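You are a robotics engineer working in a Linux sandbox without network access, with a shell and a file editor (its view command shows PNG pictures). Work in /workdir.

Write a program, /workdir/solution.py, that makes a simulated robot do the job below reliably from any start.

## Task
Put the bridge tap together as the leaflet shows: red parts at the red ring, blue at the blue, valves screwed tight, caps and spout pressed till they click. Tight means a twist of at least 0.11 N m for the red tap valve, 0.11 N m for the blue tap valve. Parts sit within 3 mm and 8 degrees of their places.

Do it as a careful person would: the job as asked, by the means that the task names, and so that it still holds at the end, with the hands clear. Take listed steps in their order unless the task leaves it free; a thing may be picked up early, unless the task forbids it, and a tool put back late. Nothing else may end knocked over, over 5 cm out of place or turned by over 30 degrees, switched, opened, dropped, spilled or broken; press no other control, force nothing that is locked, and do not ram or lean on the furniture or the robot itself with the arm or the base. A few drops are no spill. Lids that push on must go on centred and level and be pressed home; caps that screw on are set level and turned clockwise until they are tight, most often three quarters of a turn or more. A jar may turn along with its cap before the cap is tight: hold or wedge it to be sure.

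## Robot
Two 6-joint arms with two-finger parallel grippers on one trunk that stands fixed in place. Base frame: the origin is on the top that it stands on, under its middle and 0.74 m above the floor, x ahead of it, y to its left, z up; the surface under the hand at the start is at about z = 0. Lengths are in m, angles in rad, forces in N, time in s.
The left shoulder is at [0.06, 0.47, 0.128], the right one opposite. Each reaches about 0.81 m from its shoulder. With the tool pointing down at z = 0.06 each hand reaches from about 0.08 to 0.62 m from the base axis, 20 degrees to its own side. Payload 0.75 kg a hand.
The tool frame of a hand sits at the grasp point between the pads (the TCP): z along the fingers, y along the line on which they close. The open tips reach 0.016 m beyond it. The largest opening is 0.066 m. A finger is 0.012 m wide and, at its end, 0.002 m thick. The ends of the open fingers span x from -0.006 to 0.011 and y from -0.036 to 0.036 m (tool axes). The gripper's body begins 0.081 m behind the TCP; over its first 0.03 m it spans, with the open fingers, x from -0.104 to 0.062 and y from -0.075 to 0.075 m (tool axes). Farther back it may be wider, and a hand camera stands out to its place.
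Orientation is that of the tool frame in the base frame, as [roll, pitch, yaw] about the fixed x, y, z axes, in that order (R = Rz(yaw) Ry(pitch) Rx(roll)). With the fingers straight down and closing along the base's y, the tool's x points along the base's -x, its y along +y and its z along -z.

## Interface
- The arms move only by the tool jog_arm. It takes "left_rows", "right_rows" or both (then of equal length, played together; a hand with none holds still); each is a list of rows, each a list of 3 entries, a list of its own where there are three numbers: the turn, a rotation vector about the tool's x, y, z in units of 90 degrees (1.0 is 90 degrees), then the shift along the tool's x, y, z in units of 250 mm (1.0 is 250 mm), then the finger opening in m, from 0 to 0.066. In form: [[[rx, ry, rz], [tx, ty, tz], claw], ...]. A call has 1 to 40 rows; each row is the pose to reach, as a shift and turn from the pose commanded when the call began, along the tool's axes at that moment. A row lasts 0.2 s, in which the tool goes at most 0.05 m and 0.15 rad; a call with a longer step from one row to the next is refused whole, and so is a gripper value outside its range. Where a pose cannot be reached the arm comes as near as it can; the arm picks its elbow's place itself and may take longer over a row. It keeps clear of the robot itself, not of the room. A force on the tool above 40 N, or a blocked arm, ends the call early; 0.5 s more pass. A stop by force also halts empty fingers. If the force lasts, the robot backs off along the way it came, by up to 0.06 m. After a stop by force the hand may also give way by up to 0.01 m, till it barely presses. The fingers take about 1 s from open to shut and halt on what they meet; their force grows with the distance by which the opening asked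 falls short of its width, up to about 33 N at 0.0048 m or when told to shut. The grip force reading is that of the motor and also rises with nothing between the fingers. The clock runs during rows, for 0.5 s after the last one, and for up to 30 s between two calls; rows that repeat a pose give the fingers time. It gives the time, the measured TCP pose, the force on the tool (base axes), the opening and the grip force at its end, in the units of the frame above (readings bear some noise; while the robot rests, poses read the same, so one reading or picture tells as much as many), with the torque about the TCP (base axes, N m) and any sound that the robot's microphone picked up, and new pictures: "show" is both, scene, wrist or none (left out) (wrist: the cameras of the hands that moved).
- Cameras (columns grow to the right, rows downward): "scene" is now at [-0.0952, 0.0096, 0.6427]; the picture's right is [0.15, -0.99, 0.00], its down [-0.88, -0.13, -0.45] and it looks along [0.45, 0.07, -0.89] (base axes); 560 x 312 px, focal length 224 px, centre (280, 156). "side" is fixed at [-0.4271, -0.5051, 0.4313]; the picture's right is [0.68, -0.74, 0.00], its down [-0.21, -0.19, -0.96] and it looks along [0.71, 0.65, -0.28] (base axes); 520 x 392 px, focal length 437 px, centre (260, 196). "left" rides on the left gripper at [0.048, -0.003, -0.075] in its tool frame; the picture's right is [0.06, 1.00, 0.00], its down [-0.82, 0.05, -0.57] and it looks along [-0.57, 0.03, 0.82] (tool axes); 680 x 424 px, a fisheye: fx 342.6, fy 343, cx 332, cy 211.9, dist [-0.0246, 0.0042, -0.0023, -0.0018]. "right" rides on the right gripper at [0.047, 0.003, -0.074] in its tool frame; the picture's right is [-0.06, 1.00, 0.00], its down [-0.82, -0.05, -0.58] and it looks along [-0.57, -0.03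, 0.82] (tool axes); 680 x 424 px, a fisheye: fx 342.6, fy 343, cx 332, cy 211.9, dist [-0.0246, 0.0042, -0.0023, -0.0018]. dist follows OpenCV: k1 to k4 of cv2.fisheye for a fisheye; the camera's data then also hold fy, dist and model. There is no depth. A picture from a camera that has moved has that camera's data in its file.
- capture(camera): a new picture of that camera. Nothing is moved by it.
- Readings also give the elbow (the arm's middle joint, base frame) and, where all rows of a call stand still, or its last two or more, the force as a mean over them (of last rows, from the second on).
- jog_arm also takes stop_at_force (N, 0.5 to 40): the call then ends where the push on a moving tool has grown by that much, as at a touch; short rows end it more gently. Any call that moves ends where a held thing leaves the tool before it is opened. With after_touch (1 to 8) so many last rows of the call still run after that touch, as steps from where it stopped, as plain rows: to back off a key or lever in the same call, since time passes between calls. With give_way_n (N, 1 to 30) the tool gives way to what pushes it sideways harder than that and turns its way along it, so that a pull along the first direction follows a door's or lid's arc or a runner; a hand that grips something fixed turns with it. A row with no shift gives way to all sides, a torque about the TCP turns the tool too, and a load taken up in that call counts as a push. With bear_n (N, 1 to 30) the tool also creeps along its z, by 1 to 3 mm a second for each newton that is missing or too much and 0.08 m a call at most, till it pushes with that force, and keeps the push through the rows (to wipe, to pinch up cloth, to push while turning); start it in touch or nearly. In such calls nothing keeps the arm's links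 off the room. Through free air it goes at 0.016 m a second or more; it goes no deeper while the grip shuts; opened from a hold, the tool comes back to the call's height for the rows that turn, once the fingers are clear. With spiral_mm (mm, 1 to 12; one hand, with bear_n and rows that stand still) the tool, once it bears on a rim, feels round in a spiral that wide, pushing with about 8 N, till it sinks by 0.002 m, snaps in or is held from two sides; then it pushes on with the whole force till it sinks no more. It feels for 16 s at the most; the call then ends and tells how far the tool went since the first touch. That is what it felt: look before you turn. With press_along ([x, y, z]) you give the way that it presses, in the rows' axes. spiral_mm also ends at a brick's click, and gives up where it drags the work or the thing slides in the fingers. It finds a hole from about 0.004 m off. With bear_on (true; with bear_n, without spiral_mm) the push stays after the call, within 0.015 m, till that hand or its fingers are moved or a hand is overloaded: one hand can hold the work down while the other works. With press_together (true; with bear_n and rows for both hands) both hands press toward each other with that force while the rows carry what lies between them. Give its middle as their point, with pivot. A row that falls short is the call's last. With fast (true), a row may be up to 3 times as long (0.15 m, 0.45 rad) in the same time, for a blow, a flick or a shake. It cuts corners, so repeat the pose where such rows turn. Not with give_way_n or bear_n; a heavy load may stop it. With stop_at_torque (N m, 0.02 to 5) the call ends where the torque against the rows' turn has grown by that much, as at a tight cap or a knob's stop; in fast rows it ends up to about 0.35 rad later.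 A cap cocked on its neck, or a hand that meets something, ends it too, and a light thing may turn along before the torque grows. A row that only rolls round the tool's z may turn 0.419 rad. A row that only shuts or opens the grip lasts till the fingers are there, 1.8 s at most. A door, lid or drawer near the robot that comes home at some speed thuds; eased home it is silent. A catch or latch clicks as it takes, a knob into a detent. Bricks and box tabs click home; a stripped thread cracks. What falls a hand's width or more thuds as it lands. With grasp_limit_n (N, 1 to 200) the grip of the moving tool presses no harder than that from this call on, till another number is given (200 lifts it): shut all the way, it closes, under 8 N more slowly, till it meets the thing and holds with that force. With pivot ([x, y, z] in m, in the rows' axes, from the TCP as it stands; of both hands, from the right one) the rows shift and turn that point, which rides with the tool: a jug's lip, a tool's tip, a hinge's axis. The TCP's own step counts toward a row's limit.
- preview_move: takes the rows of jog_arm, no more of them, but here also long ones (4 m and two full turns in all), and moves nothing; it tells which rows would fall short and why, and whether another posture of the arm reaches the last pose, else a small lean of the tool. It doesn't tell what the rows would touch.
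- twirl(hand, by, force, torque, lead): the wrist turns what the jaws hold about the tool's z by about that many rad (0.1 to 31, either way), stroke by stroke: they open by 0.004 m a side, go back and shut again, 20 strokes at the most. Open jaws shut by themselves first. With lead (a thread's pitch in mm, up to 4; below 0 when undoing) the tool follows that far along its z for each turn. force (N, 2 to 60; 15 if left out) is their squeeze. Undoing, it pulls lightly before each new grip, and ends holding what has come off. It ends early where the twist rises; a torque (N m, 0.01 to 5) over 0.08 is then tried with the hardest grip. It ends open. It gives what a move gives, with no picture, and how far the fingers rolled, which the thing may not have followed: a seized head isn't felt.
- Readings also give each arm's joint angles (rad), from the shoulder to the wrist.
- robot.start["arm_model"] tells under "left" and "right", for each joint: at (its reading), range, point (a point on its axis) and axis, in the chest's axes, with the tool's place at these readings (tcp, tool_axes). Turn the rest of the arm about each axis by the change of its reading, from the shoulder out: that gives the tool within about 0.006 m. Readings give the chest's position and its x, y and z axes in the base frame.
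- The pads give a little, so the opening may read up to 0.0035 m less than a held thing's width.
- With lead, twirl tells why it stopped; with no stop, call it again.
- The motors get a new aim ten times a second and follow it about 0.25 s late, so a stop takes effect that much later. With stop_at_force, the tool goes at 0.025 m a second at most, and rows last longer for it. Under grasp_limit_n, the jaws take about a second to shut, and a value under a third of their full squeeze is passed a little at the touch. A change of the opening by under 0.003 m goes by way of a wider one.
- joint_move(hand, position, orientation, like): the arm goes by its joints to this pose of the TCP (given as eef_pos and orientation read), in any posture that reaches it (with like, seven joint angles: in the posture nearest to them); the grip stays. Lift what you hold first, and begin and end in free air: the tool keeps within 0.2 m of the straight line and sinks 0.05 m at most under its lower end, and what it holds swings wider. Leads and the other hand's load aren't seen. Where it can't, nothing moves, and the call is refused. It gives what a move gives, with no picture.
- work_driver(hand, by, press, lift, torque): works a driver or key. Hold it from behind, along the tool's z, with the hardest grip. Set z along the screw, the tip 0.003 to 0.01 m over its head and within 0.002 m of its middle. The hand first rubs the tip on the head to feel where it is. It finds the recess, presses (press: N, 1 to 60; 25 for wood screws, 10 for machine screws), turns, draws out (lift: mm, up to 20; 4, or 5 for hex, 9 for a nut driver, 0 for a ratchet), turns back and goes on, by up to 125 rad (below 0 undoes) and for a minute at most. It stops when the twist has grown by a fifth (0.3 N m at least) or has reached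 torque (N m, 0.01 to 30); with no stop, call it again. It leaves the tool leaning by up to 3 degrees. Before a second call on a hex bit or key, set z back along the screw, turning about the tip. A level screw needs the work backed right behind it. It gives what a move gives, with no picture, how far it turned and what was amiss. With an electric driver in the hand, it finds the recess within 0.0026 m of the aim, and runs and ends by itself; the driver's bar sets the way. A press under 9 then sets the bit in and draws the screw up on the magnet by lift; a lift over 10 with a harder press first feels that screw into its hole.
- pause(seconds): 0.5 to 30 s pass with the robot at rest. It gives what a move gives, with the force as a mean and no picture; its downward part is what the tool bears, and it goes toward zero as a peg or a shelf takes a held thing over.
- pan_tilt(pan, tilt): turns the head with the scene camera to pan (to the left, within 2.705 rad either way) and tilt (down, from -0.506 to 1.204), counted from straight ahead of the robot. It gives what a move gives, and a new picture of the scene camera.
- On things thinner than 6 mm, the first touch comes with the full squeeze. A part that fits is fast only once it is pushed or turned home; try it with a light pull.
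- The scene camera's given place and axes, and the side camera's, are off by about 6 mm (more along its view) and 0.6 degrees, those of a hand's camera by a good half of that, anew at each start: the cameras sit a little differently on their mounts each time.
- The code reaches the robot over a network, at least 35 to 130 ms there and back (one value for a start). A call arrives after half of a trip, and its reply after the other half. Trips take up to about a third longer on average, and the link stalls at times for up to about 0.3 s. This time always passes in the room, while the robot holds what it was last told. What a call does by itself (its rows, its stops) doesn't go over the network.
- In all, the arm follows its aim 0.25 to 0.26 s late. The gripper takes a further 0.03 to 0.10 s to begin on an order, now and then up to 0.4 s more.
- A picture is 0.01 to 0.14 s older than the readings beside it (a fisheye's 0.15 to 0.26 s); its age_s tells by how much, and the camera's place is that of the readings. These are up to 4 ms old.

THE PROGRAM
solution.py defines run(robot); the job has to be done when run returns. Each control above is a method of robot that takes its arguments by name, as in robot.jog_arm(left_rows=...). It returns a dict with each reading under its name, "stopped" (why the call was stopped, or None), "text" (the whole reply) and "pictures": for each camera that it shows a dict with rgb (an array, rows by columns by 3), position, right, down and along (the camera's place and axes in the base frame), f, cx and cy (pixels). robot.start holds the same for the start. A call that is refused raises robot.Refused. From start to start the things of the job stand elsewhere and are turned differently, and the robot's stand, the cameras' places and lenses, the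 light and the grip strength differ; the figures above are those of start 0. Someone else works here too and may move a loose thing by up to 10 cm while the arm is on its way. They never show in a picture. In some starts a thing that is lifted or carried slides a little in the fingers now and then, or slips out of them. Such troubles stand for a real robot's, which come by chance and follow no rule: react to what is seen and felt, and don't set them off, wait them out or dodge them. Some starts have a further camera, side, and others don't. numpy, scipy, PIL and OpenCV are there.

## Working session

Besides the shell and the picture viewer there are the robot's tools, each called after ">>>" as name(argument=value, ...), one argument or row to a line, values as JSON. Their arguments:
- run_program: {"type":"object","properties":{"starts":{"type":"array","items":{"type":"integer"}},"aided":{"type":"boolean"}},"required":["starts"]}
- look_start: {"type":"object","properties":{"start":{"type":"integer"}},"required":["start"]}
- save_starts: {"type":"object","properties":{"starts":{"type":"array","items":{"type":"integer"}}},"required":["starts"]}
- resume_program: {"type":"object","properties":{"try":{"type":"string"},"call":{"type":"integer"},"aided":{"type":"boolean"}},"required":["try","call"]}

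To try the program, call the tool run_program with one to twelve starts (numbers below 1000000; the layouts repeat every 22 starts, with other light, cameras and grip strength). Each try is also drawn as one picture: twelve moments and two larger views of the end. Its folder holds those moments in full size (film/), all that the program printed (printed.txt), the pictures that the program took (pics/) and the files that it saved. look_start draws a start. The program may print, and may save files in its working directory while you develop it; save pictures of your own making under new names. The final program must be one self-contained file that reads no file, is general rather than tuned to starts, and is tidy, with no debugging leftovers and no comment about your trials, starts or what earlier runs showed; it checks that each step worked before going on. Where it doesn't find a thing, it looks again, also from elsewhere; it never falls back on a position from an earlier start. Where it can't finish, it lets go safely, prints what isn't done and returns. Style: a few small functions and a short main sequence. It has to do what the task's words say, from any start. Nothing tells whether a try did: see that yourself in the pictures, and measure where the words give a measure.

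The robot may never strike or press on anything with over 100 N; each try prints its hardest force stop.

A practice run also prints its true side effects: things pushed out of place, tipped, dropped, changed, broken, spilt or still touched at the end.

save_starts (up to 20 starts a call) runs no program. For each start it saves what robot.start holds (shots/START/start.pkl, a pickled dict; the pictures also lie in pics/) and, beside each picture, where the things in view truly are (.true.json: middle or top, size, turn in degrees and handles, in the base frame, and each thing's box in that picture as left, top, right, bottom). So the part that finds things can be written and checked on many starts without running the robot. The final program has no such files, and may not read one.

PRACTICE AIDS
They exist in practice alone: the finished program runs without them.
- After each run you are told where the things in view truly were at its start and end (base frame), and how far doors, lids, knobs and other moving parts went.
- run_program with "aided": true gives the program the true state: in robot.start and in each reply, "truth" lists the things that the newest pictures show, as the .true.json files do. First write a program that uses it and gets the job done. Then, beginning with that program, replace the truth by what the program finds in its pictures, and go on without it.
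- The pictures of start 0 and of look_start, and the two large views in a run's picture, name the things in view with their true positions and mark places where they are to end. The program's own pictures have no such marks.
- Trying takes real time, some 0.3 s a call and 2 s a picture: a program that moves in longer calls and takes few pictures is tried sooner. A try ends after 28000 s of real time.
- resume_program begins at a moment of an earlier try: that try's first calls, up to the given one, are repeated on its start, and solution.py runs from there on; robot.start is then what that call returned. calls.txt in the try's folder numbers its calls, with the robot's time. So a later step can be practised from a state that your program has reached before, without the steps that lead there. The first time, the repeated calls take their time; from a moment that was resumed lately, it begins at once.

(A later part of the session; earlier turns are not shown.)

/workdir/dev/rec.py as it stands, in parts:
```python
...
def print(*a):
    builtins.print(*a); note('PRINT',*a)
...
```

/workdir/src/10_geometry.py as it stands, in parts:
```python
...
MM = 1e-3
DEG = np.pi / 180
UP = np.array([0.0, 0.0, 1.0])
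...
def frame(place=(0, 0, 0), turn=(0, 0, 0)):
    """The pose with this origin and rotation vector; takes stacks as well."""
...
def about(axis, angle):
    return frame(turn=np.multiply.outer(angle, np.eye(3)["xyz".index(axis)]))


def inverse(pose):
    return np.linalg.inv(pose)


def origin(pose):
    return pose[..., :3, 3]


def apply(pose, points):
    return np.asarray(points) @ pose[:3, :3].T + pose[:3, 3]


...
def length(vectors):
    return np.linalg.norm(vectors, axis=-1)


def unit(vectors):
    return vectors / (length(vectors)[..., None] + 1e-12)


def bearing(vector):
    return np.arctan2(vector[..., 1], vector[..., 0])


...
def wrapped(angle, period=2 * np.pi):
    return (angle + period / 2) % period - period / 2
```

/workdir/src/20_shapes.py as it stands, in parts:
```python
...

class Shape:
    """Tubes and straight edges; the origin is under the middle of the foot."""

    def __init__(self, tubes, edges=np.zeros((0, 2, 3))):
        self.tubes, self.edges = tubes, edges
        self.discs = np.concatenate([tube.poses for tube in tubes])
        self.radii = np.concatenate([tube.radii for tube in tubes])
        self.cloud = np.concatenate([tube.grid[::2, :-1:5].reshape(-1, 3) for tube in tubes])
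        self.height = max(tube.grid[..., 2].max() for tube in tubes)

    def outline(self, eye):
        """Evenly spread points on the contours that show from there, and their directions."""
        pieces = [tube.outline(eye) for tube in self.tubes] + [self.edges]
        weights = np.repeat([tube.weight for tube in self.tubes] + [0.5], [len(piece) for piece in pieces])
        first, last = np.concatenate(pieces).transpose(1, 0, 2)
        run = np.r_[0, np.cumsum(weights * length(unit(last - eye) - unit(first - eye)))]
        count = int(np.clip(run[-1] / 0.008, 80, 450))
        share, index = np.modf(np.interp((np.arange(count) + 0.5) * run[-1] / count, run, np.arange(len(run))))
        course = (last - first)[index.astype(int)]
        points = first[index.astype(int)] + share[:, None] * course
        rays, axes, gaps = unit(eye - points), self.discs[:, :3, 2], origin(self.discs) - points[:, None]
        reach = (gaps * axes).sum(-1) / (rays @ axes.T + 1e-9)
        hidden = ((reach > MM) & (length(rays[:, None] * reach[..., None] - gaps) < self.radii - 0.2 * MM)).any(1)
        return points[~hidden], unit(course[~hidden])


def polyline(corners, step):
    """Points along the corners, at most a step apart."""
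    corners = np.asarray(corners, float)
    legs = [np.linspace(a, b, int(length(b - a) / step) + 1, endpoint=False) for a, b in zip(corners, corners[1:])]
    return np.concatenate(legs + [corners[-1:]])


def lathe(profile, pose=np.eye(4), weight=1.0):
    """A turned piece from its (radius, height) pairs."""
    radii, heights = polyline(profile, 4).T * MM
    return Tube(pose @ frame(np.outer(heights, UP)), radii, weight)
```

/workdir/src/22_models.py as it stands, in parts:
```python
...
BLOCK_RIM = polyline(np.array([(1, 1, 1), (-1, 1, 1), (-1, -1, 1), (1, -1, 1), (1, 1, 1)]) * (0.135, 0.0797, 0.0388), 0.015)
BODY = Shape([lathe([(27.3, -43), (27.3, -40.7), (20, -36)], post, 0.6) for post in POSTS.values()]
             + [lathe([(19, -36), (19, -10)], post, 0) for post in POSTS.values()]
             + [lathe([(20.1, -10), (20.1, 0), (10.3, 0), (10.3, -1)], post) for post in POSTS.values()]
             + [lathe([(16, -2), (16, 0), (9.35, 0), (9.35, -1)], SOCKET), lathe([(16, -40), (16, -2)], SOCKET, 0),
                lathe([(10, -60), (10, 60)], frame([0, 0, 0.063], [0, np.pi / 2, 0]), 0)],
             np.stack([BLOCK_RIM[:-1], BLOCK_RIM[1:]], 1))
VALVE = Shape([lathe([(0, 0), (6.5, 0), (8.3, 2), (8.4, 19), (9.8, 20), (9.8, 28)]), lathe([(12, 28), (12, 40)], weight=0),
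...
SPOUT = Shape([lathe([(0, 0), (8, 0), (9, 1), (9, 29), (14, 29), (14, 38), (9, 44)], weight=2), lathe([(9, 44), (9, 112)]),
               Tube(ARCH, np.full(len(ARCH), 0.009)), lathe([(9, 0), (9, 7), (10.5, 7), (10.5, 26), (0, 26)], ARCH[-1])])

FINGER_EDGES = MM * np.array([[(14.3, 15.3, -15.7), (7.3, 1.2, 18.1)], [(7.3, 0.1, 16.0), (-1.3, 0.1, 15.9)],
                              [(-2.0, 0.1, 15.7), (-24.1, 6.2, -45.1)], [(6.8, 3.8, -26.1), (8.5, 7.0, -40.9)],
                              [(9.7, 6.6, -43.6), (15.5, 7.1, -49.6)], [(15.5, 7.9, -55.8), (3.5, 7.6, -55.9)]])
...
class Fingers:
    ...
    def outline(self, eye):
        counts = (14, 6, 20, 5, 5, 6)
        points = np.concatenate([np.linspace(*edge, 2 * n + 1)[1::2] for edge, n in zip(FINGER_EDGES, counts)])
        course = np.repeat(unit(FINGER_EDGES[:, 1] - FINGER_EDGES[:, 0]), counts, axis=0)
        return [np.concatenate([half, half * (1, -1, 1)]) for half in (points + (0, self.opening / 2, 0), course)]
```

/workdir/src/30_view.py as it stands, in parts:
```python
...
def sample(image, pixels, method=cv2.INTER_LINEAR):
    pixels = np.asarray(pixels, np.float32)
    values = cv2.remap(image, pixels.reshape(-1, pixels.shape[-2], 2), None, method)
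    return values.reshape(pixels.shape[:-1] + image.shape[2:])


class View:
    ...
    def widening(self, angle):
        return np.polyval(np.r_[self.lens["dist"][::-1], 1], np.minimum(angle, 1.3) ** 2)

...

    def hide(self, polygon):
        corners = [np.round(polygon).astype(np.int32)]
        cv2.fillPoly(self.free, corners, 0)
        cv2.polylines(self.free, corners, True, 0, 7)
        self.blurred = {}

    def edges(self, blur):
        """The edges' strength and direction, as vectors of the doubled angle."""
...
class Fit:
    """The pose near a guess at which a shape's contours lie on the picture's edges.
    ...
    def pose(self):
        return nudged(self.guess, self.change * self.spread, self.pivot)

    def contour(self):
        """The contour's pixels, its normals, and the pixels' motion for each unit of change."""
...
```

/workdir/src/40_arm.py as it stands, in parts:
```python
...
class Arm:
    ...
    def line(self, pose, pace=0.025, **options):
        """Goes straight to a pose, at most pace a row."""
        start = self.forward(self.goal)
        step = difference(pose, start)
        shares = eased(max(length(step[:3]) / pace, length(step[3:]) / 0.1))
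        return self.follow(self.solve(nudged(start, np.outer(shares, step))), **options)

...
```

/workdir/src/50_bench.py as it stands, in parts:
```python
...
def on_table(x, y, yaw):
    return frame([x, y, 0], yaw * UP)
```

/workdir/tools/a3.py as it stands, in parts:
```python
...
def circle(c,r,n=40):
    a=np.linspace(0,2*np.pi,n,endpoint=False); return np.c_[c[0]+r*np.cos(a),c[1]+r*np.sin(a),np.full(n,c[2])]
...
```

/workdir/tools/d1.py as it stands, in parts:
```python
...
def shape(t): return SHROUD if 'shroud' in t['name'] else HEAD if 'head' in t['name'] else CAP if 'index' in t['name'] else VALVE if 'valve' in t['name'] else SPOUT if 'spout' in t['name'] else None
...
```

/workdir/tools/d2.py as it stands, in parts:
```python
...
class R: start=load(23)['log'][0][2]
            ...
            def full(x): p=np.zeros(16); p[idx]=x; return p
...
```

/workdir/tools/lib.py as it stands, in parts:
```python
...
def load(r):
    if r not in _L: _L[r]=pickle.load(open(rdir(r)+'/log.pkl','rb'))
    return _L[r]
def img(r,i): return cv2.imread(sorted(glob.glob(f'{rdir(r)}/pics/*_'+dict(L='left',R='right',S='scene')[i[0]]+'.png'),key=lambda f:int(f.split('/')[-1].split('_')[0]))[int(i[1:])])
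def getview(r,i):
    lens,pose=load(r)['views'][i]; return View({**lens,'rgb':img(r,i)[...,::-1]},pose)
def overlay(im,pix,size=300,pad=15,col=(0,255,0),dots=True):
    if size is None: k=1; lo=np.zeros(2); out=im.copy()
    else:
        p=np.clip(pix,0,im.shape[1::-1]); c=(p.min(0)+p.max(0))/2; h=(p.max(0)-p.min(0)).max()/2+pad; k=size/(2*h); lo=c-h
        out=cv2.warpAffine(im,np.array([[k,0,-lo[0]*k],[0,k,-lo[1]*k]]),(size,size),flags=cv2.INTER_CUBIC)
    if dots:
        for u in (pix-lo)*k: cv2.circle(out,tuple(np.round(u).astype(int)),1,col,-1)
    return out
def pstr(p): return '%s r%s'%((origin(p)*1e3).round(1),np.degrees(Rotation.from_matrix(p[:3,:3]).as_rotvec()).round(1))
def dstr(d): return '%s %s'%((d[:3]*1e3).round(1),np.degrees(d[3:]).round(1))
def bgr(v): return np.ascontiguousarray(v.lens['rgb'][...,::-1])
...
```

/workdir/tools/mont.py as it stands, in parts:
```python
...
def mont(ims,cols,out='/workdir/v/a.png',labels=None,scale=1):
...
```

```bash
cd /workdir && cat tools/mont.py; cat > tools/lay.py <<'E'
from lib import *
import matplotlib
E
python3 - <<'E'
import json,cv2,numpy as np,sys
sys.path.insert(0,'tools')
from mont import mont
ims=[]
for s in range(22):
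    T={}
    for c in ('scene','side','left','right'):
        try:
            for t in json.load(open(f'shots/{s}/pics/000_{c}.true.json'))['things']: T[(t['name'],tuple(t['centre']))]=t
        except FileNotFoundError: pass
    im=np.full((230,380,3),255,np.uint8)
    def P(p): return (int(190-(p[1]-0.05)*300),int(215-p[0]*300))
    for t in sorted(T.values(),key=lambda t:-t['size'][0]):
        y=np.radians(t['yaw']); R=np.array([[np.cos(y),-np.sin(y)],[np.sin(y),np.cos(y)]])
        c=np.array(t['centre'][:2]); pts=[P(c+R@(np.array(k)*t['size'][:2])/2) for k in ((1,1),(1,-1),(-1,-1),(-1,1))]
        n=t['name']; col=(0,0,255) if 'red' in n else (255,0,0) if 'blue' in n else (0,0,0) if 'body' in n else (0,150,200) if 'board' in n else (0,150,0)
        cv2.polylines(im,[np.array(pts)],True,col,1)
        if 'body' in n:
            cv2.circle(im,P(c+R@[.075,0]),5,(255,0,0),1); cv2.circle(im,P(c+R@[-.075,0]),5,(0,0,255),1); cv2.line(im,P(c),P(c+R@[0,-.11]),(0,0,0),2)
        k='V' if 'tap valve' in n else 'S' if 'shroud' in n else 'H' if 'head' in n else 'c' if 'cap' in n else ''
        if k: cv2.putText(im,k+(str(t['tilt']) if t['tilt']>2 else ''),P(c+[0,-.02]),0,.4,col,1)
    for y in (.47,-.47,0): cv2.circle(im,P((.06*(y!=0),y)),6,(90,90,90),-1)
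    ims.append(im)
mont(ims,4,labels=[str(i) for i in range(22)],scale=1)
E
```

```text
import sys,cv2,numpy as np
def mont(ims,cols,out='/workdir/v/a.png',labels=None,scale=1):
    ims=[cv2.imread(i) if isinstance(i,str) else i.copy() for i in ims]
    if scale!=1: ims=[cv2.resize(i,None,fx=scale,fy=scale,interpolation=cv2.INTER_CUBIC if scale>1 else cv2.INTER_AREA) for i in ims]
    h=max(i.shape[0] for i in ims); w=max(i.shape[1] for i in ims)
    rows=-(-len(ims)//cols); M=np.zeros((rows*h,cols*w,3),np.uint8)
    for k,i in enumerate(ims):
        i=np.ascontiguousarray(i)
        if labels: cv2.putText(i,str(labels[k]),(3,13),0,0.45,(0,255,255),1,cv2.LINE_AA)
        M[k//cols*h:k//cols*h+i.shape[0],k%cols*w:k%cols*w+i.shape[1]]=i
    cv2.imwrite(out,M)
if __name__=='__main__':
    mont(sys.argv[3:],int(sys.argv[1]),scale=float(sys.argv[2]),labels=[a.split('/')[-1] for a in sys.argv[3:]])Traceback (most recent call last):
  File "<stdin>", line 13, in <module>
  File "<stdin>", line 13, in <lambda>
KeyError: 'size'
```

```bash
cd /workdir && cat > tools/lay.py <<'E'
import json,cv2,numpy as np,sys
sys.path.insert(0,'tools')
from mont import mont
ims=[]
for s in range(22):
    T={}
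    for c in ('scene','side','left','right'):
        try:
            for t in json.load(open(f'shots/{s}/pics/000_{c}.true.json'))['things']:
                if 'size' in t: T[(t['name'],tuple(t['centre']))]=t
                else: print(s,t)
        except FileNotFoundError: pass
    im=np.full((230,380,3),255,np.uint8)
    def P(p): return (int(190-(p[1]-0.05)*300),int(215-p[0]*300))
    for t in sorted(T.values(),key=lambda t:-t['size'][0]):
        y=np.radians(t['yaw']); R=np.array([[np.cos(y),-np.sin(y)],[np.sin(y),np.cos(y)]])
        c=np.array(t['centre'][:2]); pts=[P(c+R@(np.array(k)*t['size'][:2])/2) for k in ((1,1),(1,-1),(-1,-1),(-1,1))]
        n=t['name']; col=(0,0,255) if 'red' in n else (255,0,0) if 'blue' in n else (0,0,0) if 'body' in n else (0,150,200) if 'board' in n else (0,150,0)
        cv2.polylines(im,[np.array(pts)],True,col,1)
        if 'body' in n:
            cv2.circle(im,P(c+R@[.075,0]),5,(255,0,0),1); cv2.circle(im,P(c+R@[-.075,0]),5,(0,0,255),1); cv2.line(im,P(c),P(c+R@[0,-.11]),(0,0,0),2)
        k='V' if 'tap valve' in n else 'S' if 'shroud' in n else 'H' if 'head' in n else 'c' if 'cap' in n else ''
        if k: cv2.putText(im,k+(str(t['tilt']) if t['tilt']>2 else ''),P(c+[0,-.02]),0,.4,col,1)
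    for y in (.47,-.47,0): cv2.circle(im,P((.06*(y!=0),y)),6,(90,90,90),-1)
    ims.append(im)
mont(ims,4,labels=[str(i) for i in range(22)],scale=1)
E
python3 tools/lay.py | cut -c1-200 | head
```

```text
17 {'name': 'brown spares box left lid wing', 'centre': [0.439, -0.509, 0.002], 'handles': [[0.417, -0.495, 0.002]], 'moves': 'turns', 'axis': [0.0, 1.0, 0.0], 'pivot': [0.463, -0.512, 0.002], 'now': 
17 {'name': 'brown spares box left back ear', 'centre': [0.425, -0.608, 0.002], 'handles': [[0.401, -0.612, 0.002]], 'moves': 'turns', 'axis': [0.0, 1.0, 0.0], 'pivot': [0.455, -0.606, 0.002], 'now': 
17 {'name': 'brown spares box lid', 'centre': [0.56, -0.511, 0.002], 'moves': 'turns', 'axis': [1.0, 0.0, 0.0], 'pivot': [0.56, -0.575, 0.002], 'now': -0.0, 'shut_open': [90.0, 0.0], 'box': [446, 89, 
17 {'name': 'brown spares box tuck flap', 'centre': [0.56, -0.418, 0.002], 'handles': [[0.56, -0.398, 0.002]], 'moves': 'turns', 'axis': [1.0, 0.0, 0.0], 'pivot': [0.56, -0.446, 0.002], 'now': -0.0, '
17 {'name': 'brown spares box back wall', 'centre': [0.56, -0.607, 0.002], 'moves': 'turns', 'axis': [1.0, 0.0, 0.0], 'pivot': [0.56, -0.638, 0.002], 'now': -0.0, 'shut_open': [90.0, 0.0], 'box': [480
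17 {'name': 'brown spares box left wall top', 'centre': [0.385, -0.705, 0.002], 'moves': 'turns', 'axis': [0.0, 1.0, 0.0], 'pivot': [0.389, -0.705, 0.002], 'now': 0.0, 'shut_open': [90.0, 0.0], 'box':
17 {'name': 'brown spares box left lid wing', 'centre': [0.439, -0.509, 0.002], 'handles': [[0.417, -0.495, 0.002]], 'moves': 'turns', 'axis': [0.0, 1.0, 0.0], 'pivot': [0.463, -0.512, 0.002], 'now': 
17 {'name': 'brown spares box left back ear', 'centre': [0.425, -0.608, 0.002], 'handles': [[0.401, -0.612, 0.002]], 'moves': 'turns', 'axis': [0.0, 1.0, 0.0], 'pivot': [0.455, -0.606, 0.002], 'now': 
17 {'name': 'brown spares box lid', 'centre': [0.56, -0.511, 0.002], 'moves': 'turns', 'axis': [1.0, 0.0, 0.0], 'pivot': [0.56, -0.575, 0.002], 'now': -0.0, 'shut_open': [90.0, 0.0], 'box': [250, 84, 
17 {'name': 'brown spares box tuck flap', 'centre': [0.56, -0.418, 0.002], 'handles': [[0.56, -0.398, 0.002]], 'moves': 'turns', 'axis': [1.0, 0.0, 0.0], 'pivot': [0.56, -0.446, 0.002], 'now': -0.0, '
```

View /workdir/v/a.png

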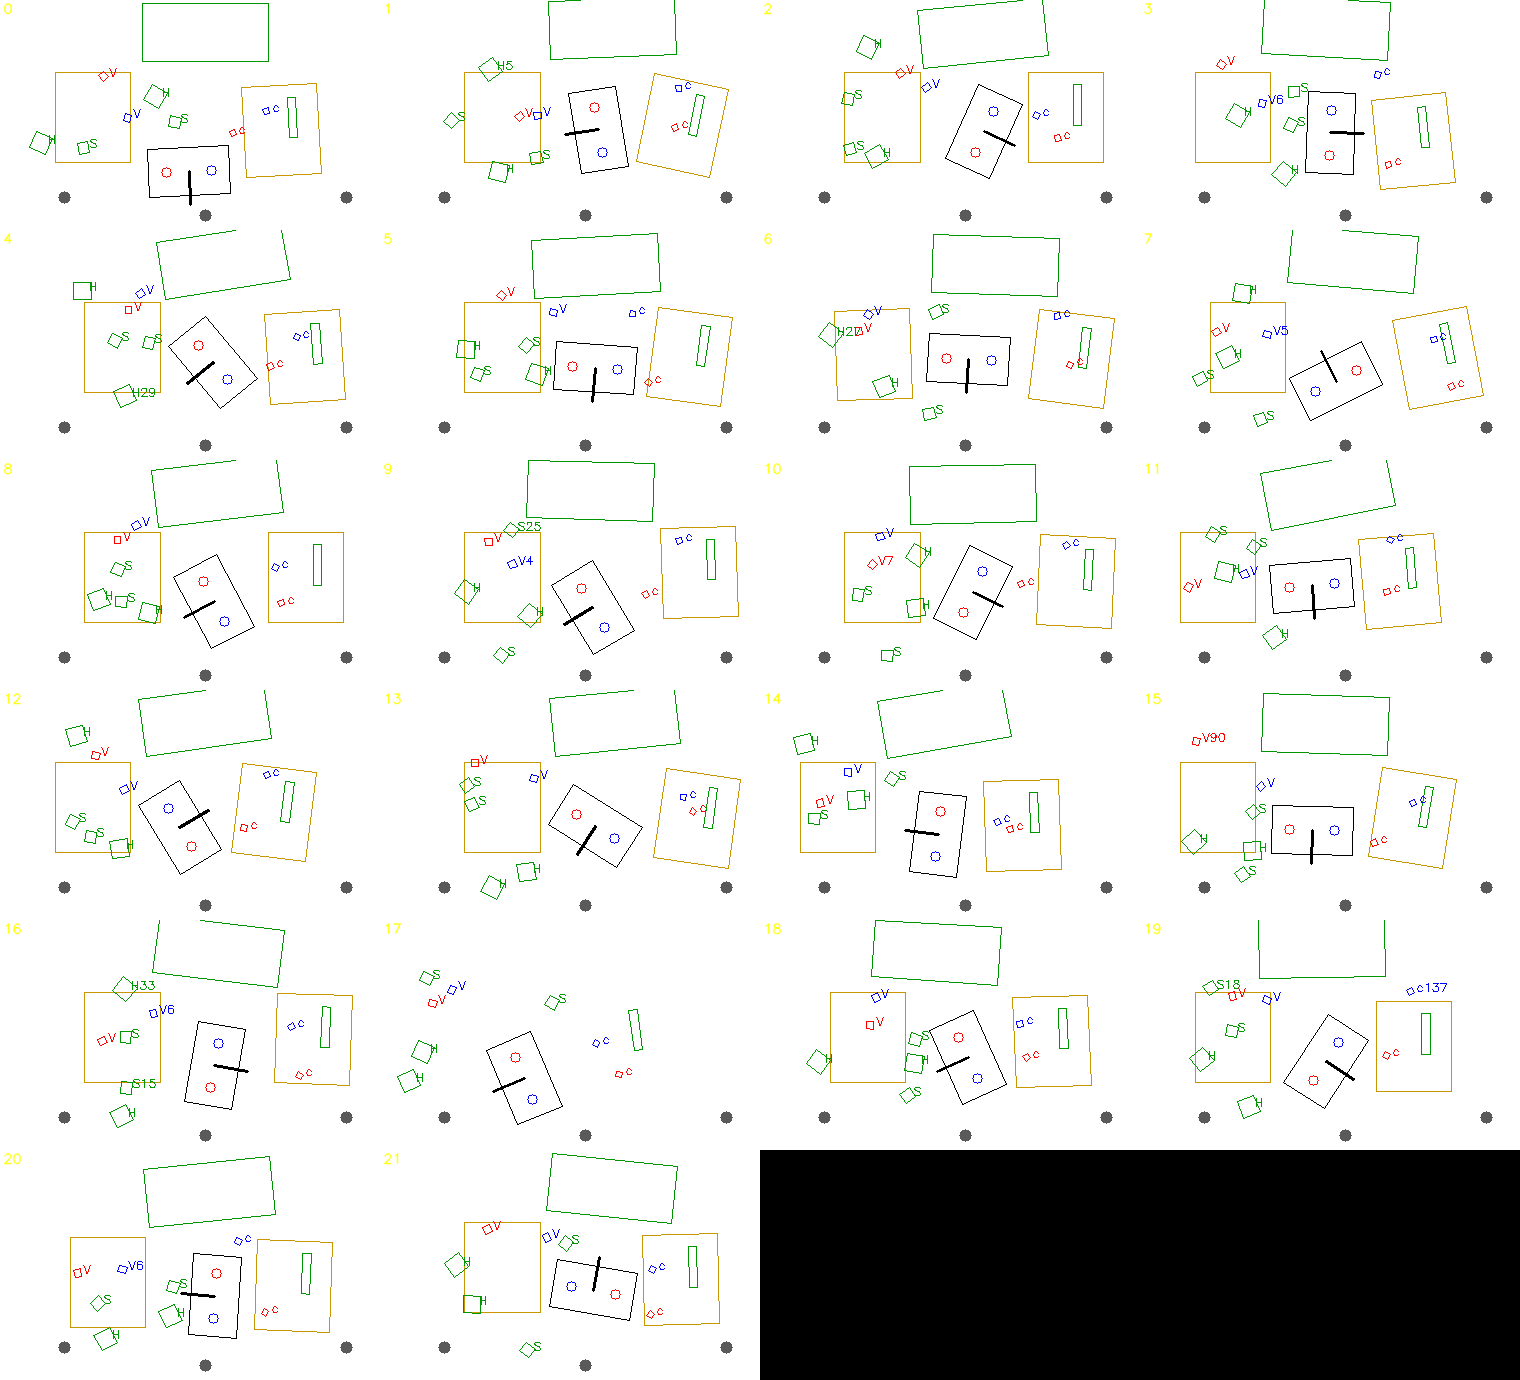

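```bash
cd /workdir/tools && export OMP_NUM_THREADS=1; cat > f1.py <<'E'
from lib import *
RUNS=[23,25,26,28,31,33,37,38,39,41,42,43]
ims=[img(r,load(r)['keep']['shots'][0][0]) for r in RUNS]
mont(ims,3,labels=RUNS,scale=0.92)
E
python3 f1.py; cat c5.py
```

```text
from lib import *
ims=[];lab=[]
for r in sys.argv[2:]:
    for i,(l,t),T in load(r)['keep']['shots']:
        if l in sys.argv[1] and t and 'board' not in t['name']:
            v=getview(r,i); c=np.array(t['centre']); s=max(t['size'])*.7
            ims.append(overlay(bgr(v),v.pixels(c+s*np.array([v.pose[:3,0],-v.pose[:3,0]])),150,dots=False)); lab.append('%s %s %d'%(r,i,t['tilt']))
mont(ims,10,labels=lab)
```

View /workdir/v/a.png

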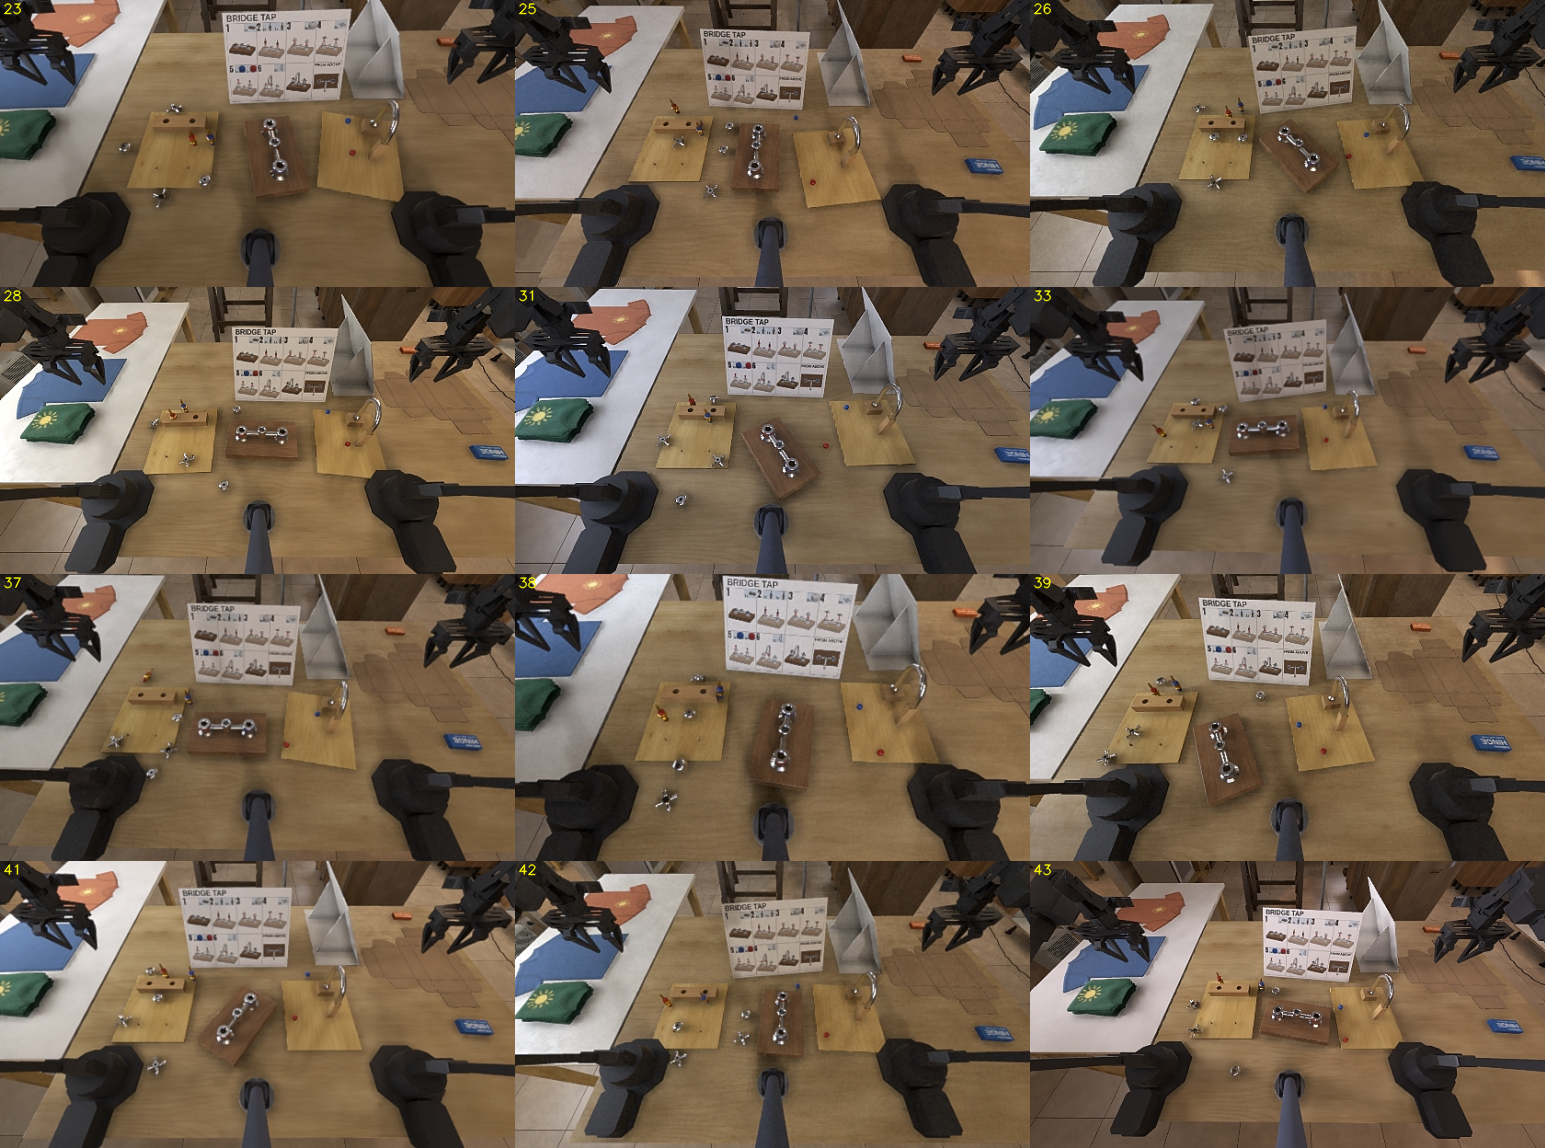

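```bash
cd /workdir/tools && export OMP_NUM_THREADS=1; python3 c5.py close,dropped 23 26 28 33 37 38 41 43
```

```text
(no output)
```

View /workdir/v/a.png

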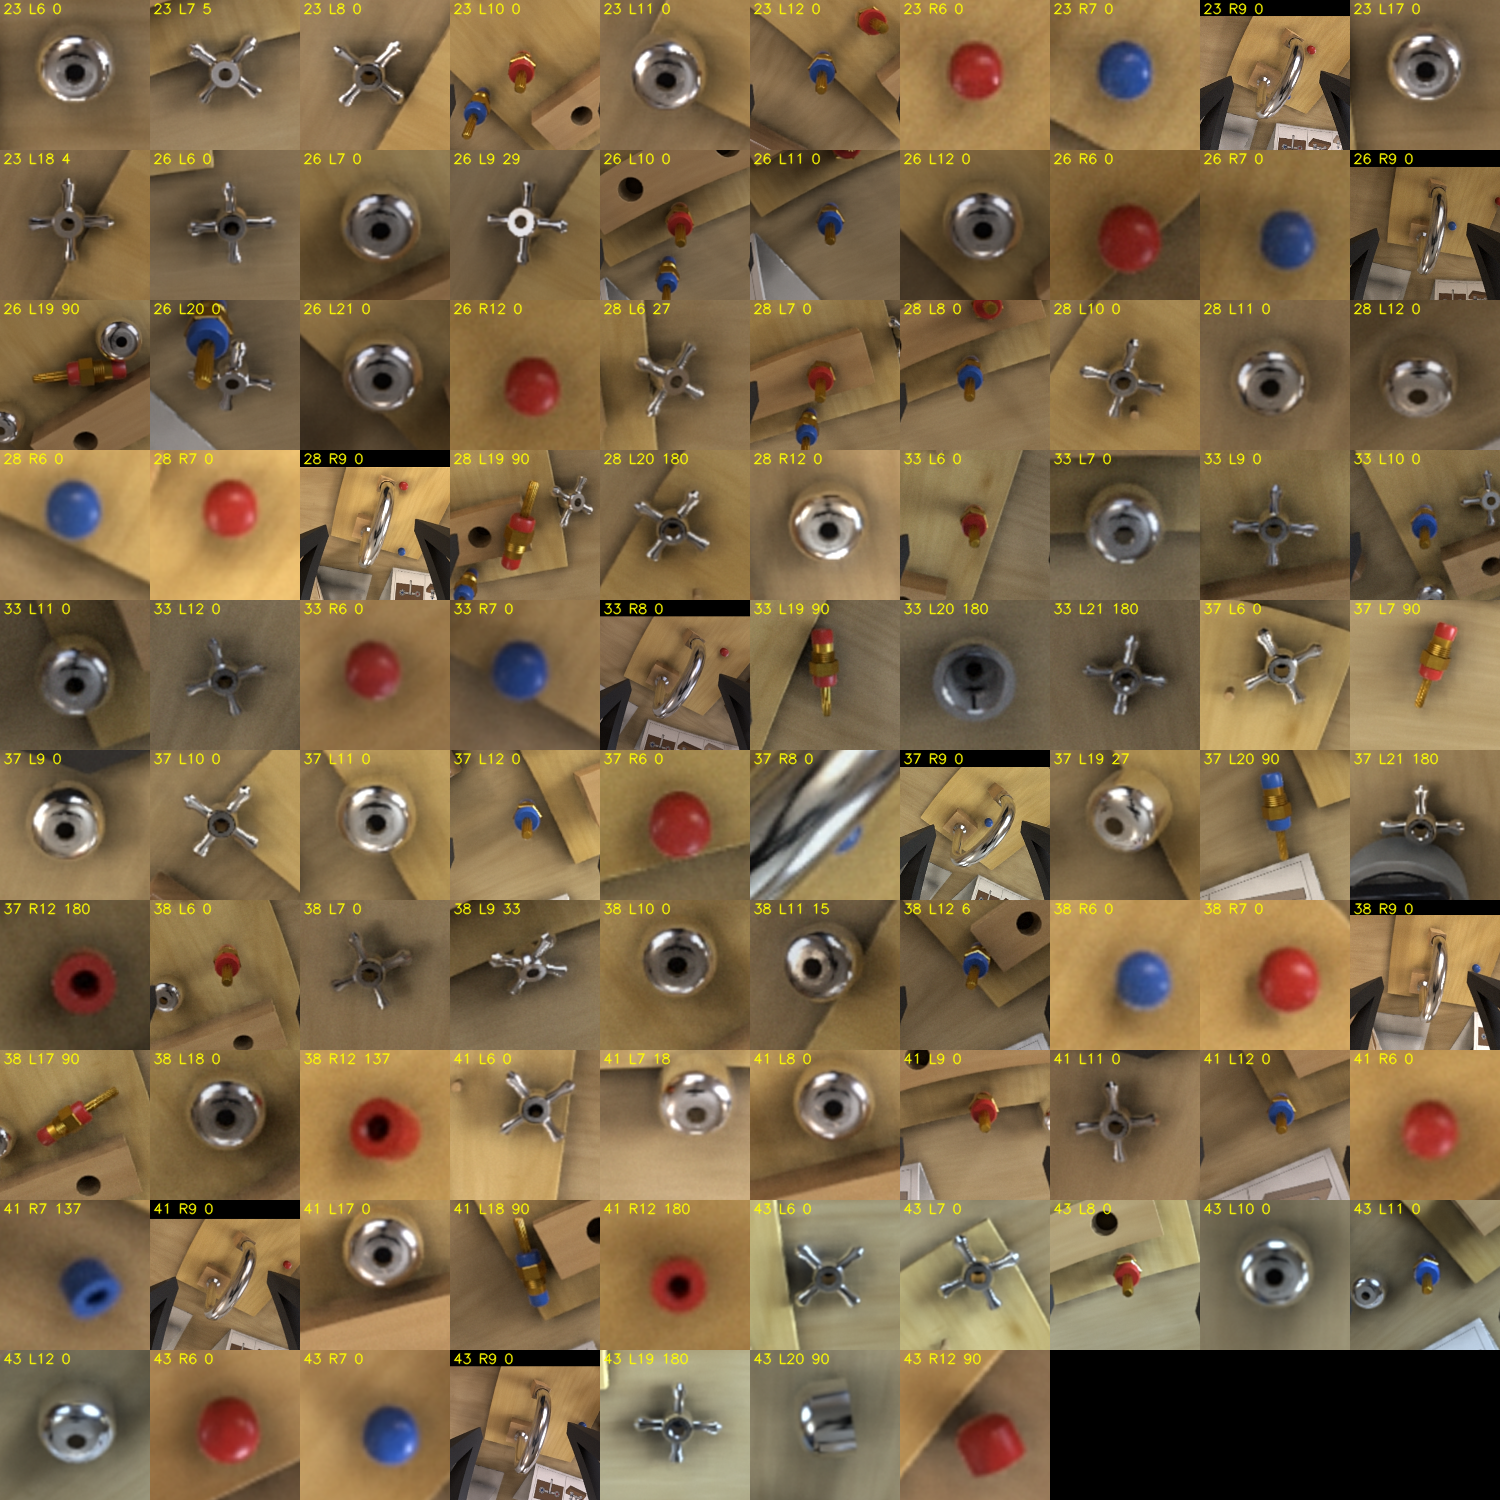

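```bash
cd /workdir && mkdir -p old && cp -r src old/src1 && python3 - <<'E'
import re
p='src/20_shapes.py'; s=open(p).read()
s=s.replace('''class Shape:
    """Tubes and straight edges; the origin is under the middle of the foot."""

    def __init__(self, tubes, edges=np.zeros((0, 2, 3))):
        self.tubes, self.edges = tubes, edges
        self.discs = np.concatenate([tube.poses for tube in tubes])
        self.radii = np.concatenate([tube.radii for tube in tubes])
        self.cloud = np.concatenate([tube.grid[::2, :-1:5].reshape(-1, 3) for tube in tubes])
        self.height = max(tube.grid[..., 2].max() for tube in tubes)
''','''class Shape:
    """Tubes, and boxes given by two corners."""

    def __init__(self, tubes, boxes=()):
        self.tubes, self.boxes = tubes, boxes
        self.discs = np.concatenate([tube.poses for tube in tubes])
        self.radii = np.concatenate([tube.radii for tube in tubes])
        rims = [MM * polyline([(a, b, z), (x, b, z), (x, y, z), (a, y, z), (a, b, z)], 15) for (a, b, _), (x, y, z) in boxes]
        self.edges = np.reshape([edge for rim in rims for edge in zip(rim, rim[1:])], (-1, 2, 3))
        self.cloud = np.concatenate([tube.grid[:, :-1:3].reshape(-1, 3) for tube in tubes]
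                                    + [MM * lattice(*box, 5) for box in boxes])
        self.middle, self.size = (self.cloud.max(0) + self.cloud.min(0)) / 2, np.ptp(self.cloud, axis=0).max()
''')
s=s.replace('''def lathe(''','''def lattice(low, high, step):
    """Points that fill a box, at most a step apart."""
    ticks = [np.linspace(a, b, int(np.ceil((b - a) / step)) + 1) for a, b in zip(low, high)]
    return np.array(list(itertools.product(*ticks)))


def lathe(''')
open(p,'w').write(s)
p='src/22_models.py'; s=open(p).read()
s=re.sub(r'BLOCK_RIM = .*\n','',s).replace('np.stack([BLOCK_RIM[:-1], BLOCK_RIM[1:]], 1))','''[((-135, -80, 0), (135, 80, 38.8))])
BOARD = Shape([lathe([(11, 41), (10.5, 41), (10.5, 40)], frame([x, 0.085, 0])) for x in (-0.045, 0.045)]
              + [lathe([(3, 9), (3, 35), (0, 35)], frame([x, -0.085, 0])) for x in (-0.055, 0.055)],
              [((-125, -150, 9), (125, 150, 9)), ((-90, 60, 9), (90, 110, 41))])''')
open(p,'w').write(s)
p='src/30_view.py'; s=open(p).read()
s=s.replace('''    def hide(self, polygon):''','''    def places(self, pixels, height):
        """Where the pixels' rays meet a level plane."""
        offsets = (np.asarray(pixels) - self.centre) / self.focus
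        angle = np.arctan(length(offsets))[..., None]
        for _ in range(6 * ("dist" in self.lens)):
            angle = length(offsets)[..., None] / self.widening(angle)
        rays = np.concatenate([unit(offsets) * np.sin(angle), np.cos(angle)], -1) @ self.pose[:3, :3].T
        return origin(self.pose) + rays * (height - self.pose[2, 3]) / np.minimum(rays[..., 2:], -0.01)

    def hide(self, polygon):''')
open(p,'w').write(s)
E
cd tools; export OMP_NUM_THREADS=1; cat > f2.py <<'E'
from lib import *
ims=[]
STAND=Shape(SPOUT.tubes,[((-20,-20,-5),(20,20,29)),((-12,-122,-5),(12,-98,86)),((-165,-245,-5),(85,55,-5))])
for r in (23,28,39):
    for i,(l,t),T in load(r)['keep']['shots']:
        if l=='close' and 'board' in t['name']:
            v=getview(r,i); P=on_table(*t['centre'][:2],np.radians(t['yaw'])); S=BOARD
            if t['size'][2]>.05:
                s=[o for o in load(r)['keep']['shots'][0][2] if 'spout' in o['name']][0]; Q=frame([*s['centre'][:2],0.014],np.radians(s['yaw'])*UP)@frame([0,0.0535,0]); print(pstr(inverse(Q)@P)); P=Q; S=STAND
            f=Fit(v,S,P,(5,5,5,1,1,1)); print(r,i,f.quality,dstr(f.change*f.spread)); ims.append(overlay(bgr(v),f.contour()[0],700,0))
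mont(ims[:4],2)
E
python3 f2.py
```

```text
23 L9 0.5608353851216407 [-0.5 -9.3  1.4] [0.2 0.  0.4]
[-40.1 -95.8 -14. ] r[0. 0. 0.]
23 R8 0.46296984334594726 [ 0.2 -1.5 -2.4] [-0.2  0.1  0.3]
28 L9 0.575935305516353 [ 3.1 -5.6  1.2] [0.  0.2 0.3]
[-39.2 -95.6 -14. ] r[ 0.  0. -0.]
28 R8 0.47433968178487995 [ 1.3 -5.6 -0.4] [-0.2  0.4  0.2]
39 L10 0.6258063313612299 [-1.4 -8.5  0. ] [-0.1 -0.1  0. ]
```

View /workdir/v/a.png

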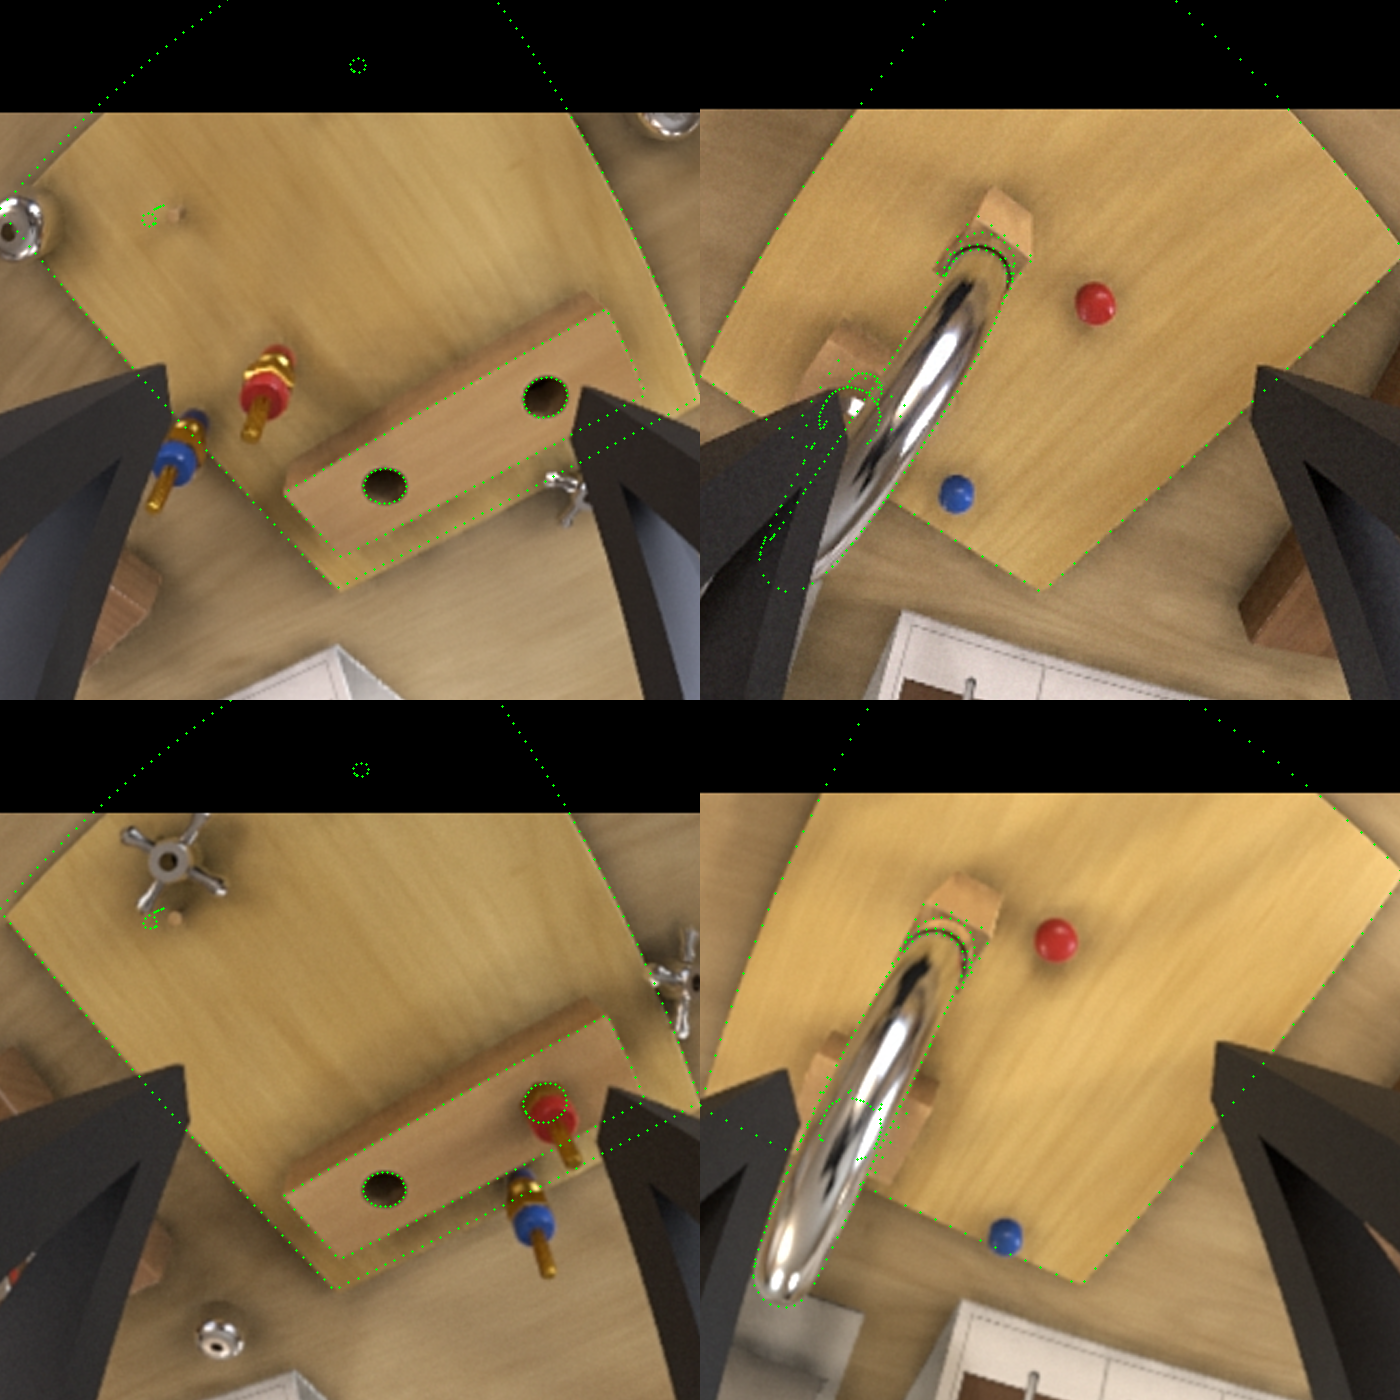

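```bash
cd /workdir && python3 - <<'E'
p='src/22_models.py'; s=open(p).read()
s=s.replace('[(3, 9), (3, 35), (0, 35)], frame([x, -0.085, 0])) for x in (-0.055, 0.055)','[(3, 9), (3, 24), (0, 24)], frame([x, -0.085, 0])) for x in (-0.05, 0.05)')
s=s.replace('''
FINGER_EDGES =''','''SPOUT_ON_STAND = Shape(SPOUT.tubes, [((-165, -245, -5), (85, 55, -5)), ((-20, -20, -5), (20, 20, 29)), ((-12, -122, -5), (12, -98, 86))])

FINGER_EDGES =''',1)
open(p,'w').write(s)
E
cat > src/35_search.py <<'E'


# ---------------------------------------------------------------- finding things

def scan(view, shape, turns, places, blur):
    """Of all turns at all places, the pose whose contour lies best on the picture's edges."""
    scores = []
    for turn in turns:
        points, course = shape.outline(apply(inverse(turn), origin(view.pose) - places.mean(0)))
        pixels, ahead = (view.pixels(apply(turn, points + step * course)[::2] + places[:, None]) for step in (0, 1e-4))
        x, y = np.moveaxis(unit(ahead - pixels), -1, 0)
        scores.append((sample(view.edges(blur), pixels) * np.dstack([y * y - x * x, -2 * x * y])).sum(2).mean(1))
    turn, place = np.unravel_index(np.argmax(scores), np.shape(scores))
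    scan.scores=np.array(scores)
    return frame(places[place]) @ turns[turn]
E
cd tools; export OMP_NUM_THREADS=1; cat > f3.py <<'E'
from lib import *
import time
from multiprocessing import Pool
RUNS=[23,25,26,28,31,33,37,38,39,41,42,43]
def work(r):
    i,_,T=load(r)['keep']['shots'][0]; v=getview(r,i); out=[]; im=bgr(v)
    for S,name,z in ((BODY,'body',0),(BOARD,'board',0),(SPOUT_ON_STAND,'spout',.014)):
        t0=time.time(); pl=lattice((.1,-.45,z),(.5,.55,z),.012); turns=about('z',np.arange(0,360,6)*DEG)
        P=scan(v,S,turns,pl,2); sc=scan.scores
        far=(length(pl-origin(P))[None]>.04)|(abs(wrapped(np.arange(0,360,6)*DEG-bearing(P[:3,0]),np.pi*(1 if S is BODY else 2)))>.3)[:,None]
        f=Fit(v,S,P,(5,5,5,.5,.5,3)); im=overlay(im,f.contour()[0][::2],None)
        t=[t for t in T if name in t['name'] and (name!='board' or t['size'][2]<.05)]
        e=''
        if t:
            t=t[0]; Q=frame([*t['centre'][:2],z],np.radians(t['yaw'])*UP)@frame([0,0.0535*(name=='spout'),0]); e=((origin(f.pose)-origin(Q))*1e3).round(), round(np.degrees(wrapped(bearing(f.pose[:3,0])-bearing(Q[:3,0]))))
        out.append('%s %.2f/%.2f q%.2f %s %.0fs'%(name,sc.max(),sc[far].max(),f.quality,e,time.time()-t0))
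    print(r,*out,flush=True); return im
if __name__=='__main__':
    with Pool(2) as p: mont(p.map(work,RUNS),3,labels=RUNS,scale=.92)
E
python3 f3.py | sed 's/array//g'
```

```text
23 body 0.36/0.17 q0.63 (([-4., -3., -3.]), 1) 7s board 0.35/0.27 q0.47 (([-11., -11.,  -2.]), 1) 5s spout 0.30/0.18 q0.49 (([-2., -1., -2.]), 0) 7s
26 body 0.33/0.15 q0.63 (([ 1., -9., -1.]), 0) 6s board 0.33/0.25 q0.63 (([  0., -13.,  -4.]), 0) 6s spout 0.31/0.16 q0.46 (([ 8., -2., -1.]), 1) 10s
25 body 0.31/0.17 q0.74 (([-8.,  9.,  2.]), -180) 6s board 0.40/0.28 q0.69 (([-9., 12.,  3.]), 0) 5s spout 0.35/0.20 q0.59 (([-8.,  7.,  5.]), 0) 7s
28 body 0.29/0.16 q0.74 (([-10.,  -3.,   0.]), -180) 8s board 0.38/0.26 q0.66 (([-11.,  -2.,  -1.]), 0) 5s spout 0.26/0.19 q0.56 (([-9., -7.,  1.]), 0) 9s
31 body 0.38/0.15 q0.63 (([-5.,  7., -2.]), -1) 6s board 0.30/0.29 q0.61 (([-3.,  2., -6.]), 0) 5s spout 0.30/0.18 q0.38 (([-9., 24., -2.]), 1) 9s
37 body 0.32/0.17 q0.70 (([ 3., -4., -2.]), 0) 8s board 0.34/0.25 q0.61 (([ 8., -4., -3.]), -1) 5s spout 0.32/0.19 q0.57 (([-2., -4., -1.]), -1) 8s
33 body 0.31/0.17 q0.70 (([  1., -13.,  -1.]), -1) 7s board 0.39/0.26 q0.61 (([  3., -14.,   1.]), -1) 5s spout 0.30/0.18 q0.55 (([ -5., -15.,   4.]), 0) 8s
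38 body 0.32/0.15 q0.64 (([ 0., -1.,  4.]), -179) 7s board 0.34/0.24 q0.62 (([0., 2., 4.]), 0) 6s spout 0.31/0.18 q0.51 (([ 1., -1.,  3.]), 0) 8s
39 body 0.28/0.17 q0.63 (([-12.,  -4.,  -1.]), 0) 7s board 0.36/0.25 q0.60 (([-18.,  -5.,  -4.]), -1) 5s spout 0.32/0.20 q0.56 (([-11.,  -1.,  -2.]), 0) 7s
42 body 0.31/0.16 q0.66 (([11.,  1., -1.]), 0) 6s board 0.34/0.25 q0.63 (([11.,  2., -2.]), 0) 5s spout 0.29/0.20 q0.52 (([12.,  2.,  2.]), 0) 8s
41 body 0.35/0.17 q0.60 (([-2.,  4., -1.]), 0) 7s board 0.37/0.29 q0.58 (([-1.,  3., -0.]), 0) 5s spout 0.34/0.18 q0.56 (([-1.,  6.,  0.]), 0) 8s
43 body 0.33/0.17 q0.71 (([-7., -5., -3.]), 179) 7s board 0.38/0.26 q0.64 (([-12., -10.,  -2.]), -1) 6s spout 0.31/0.18 q0.57 (([-7., -7., -3.]), -1) 8s
```

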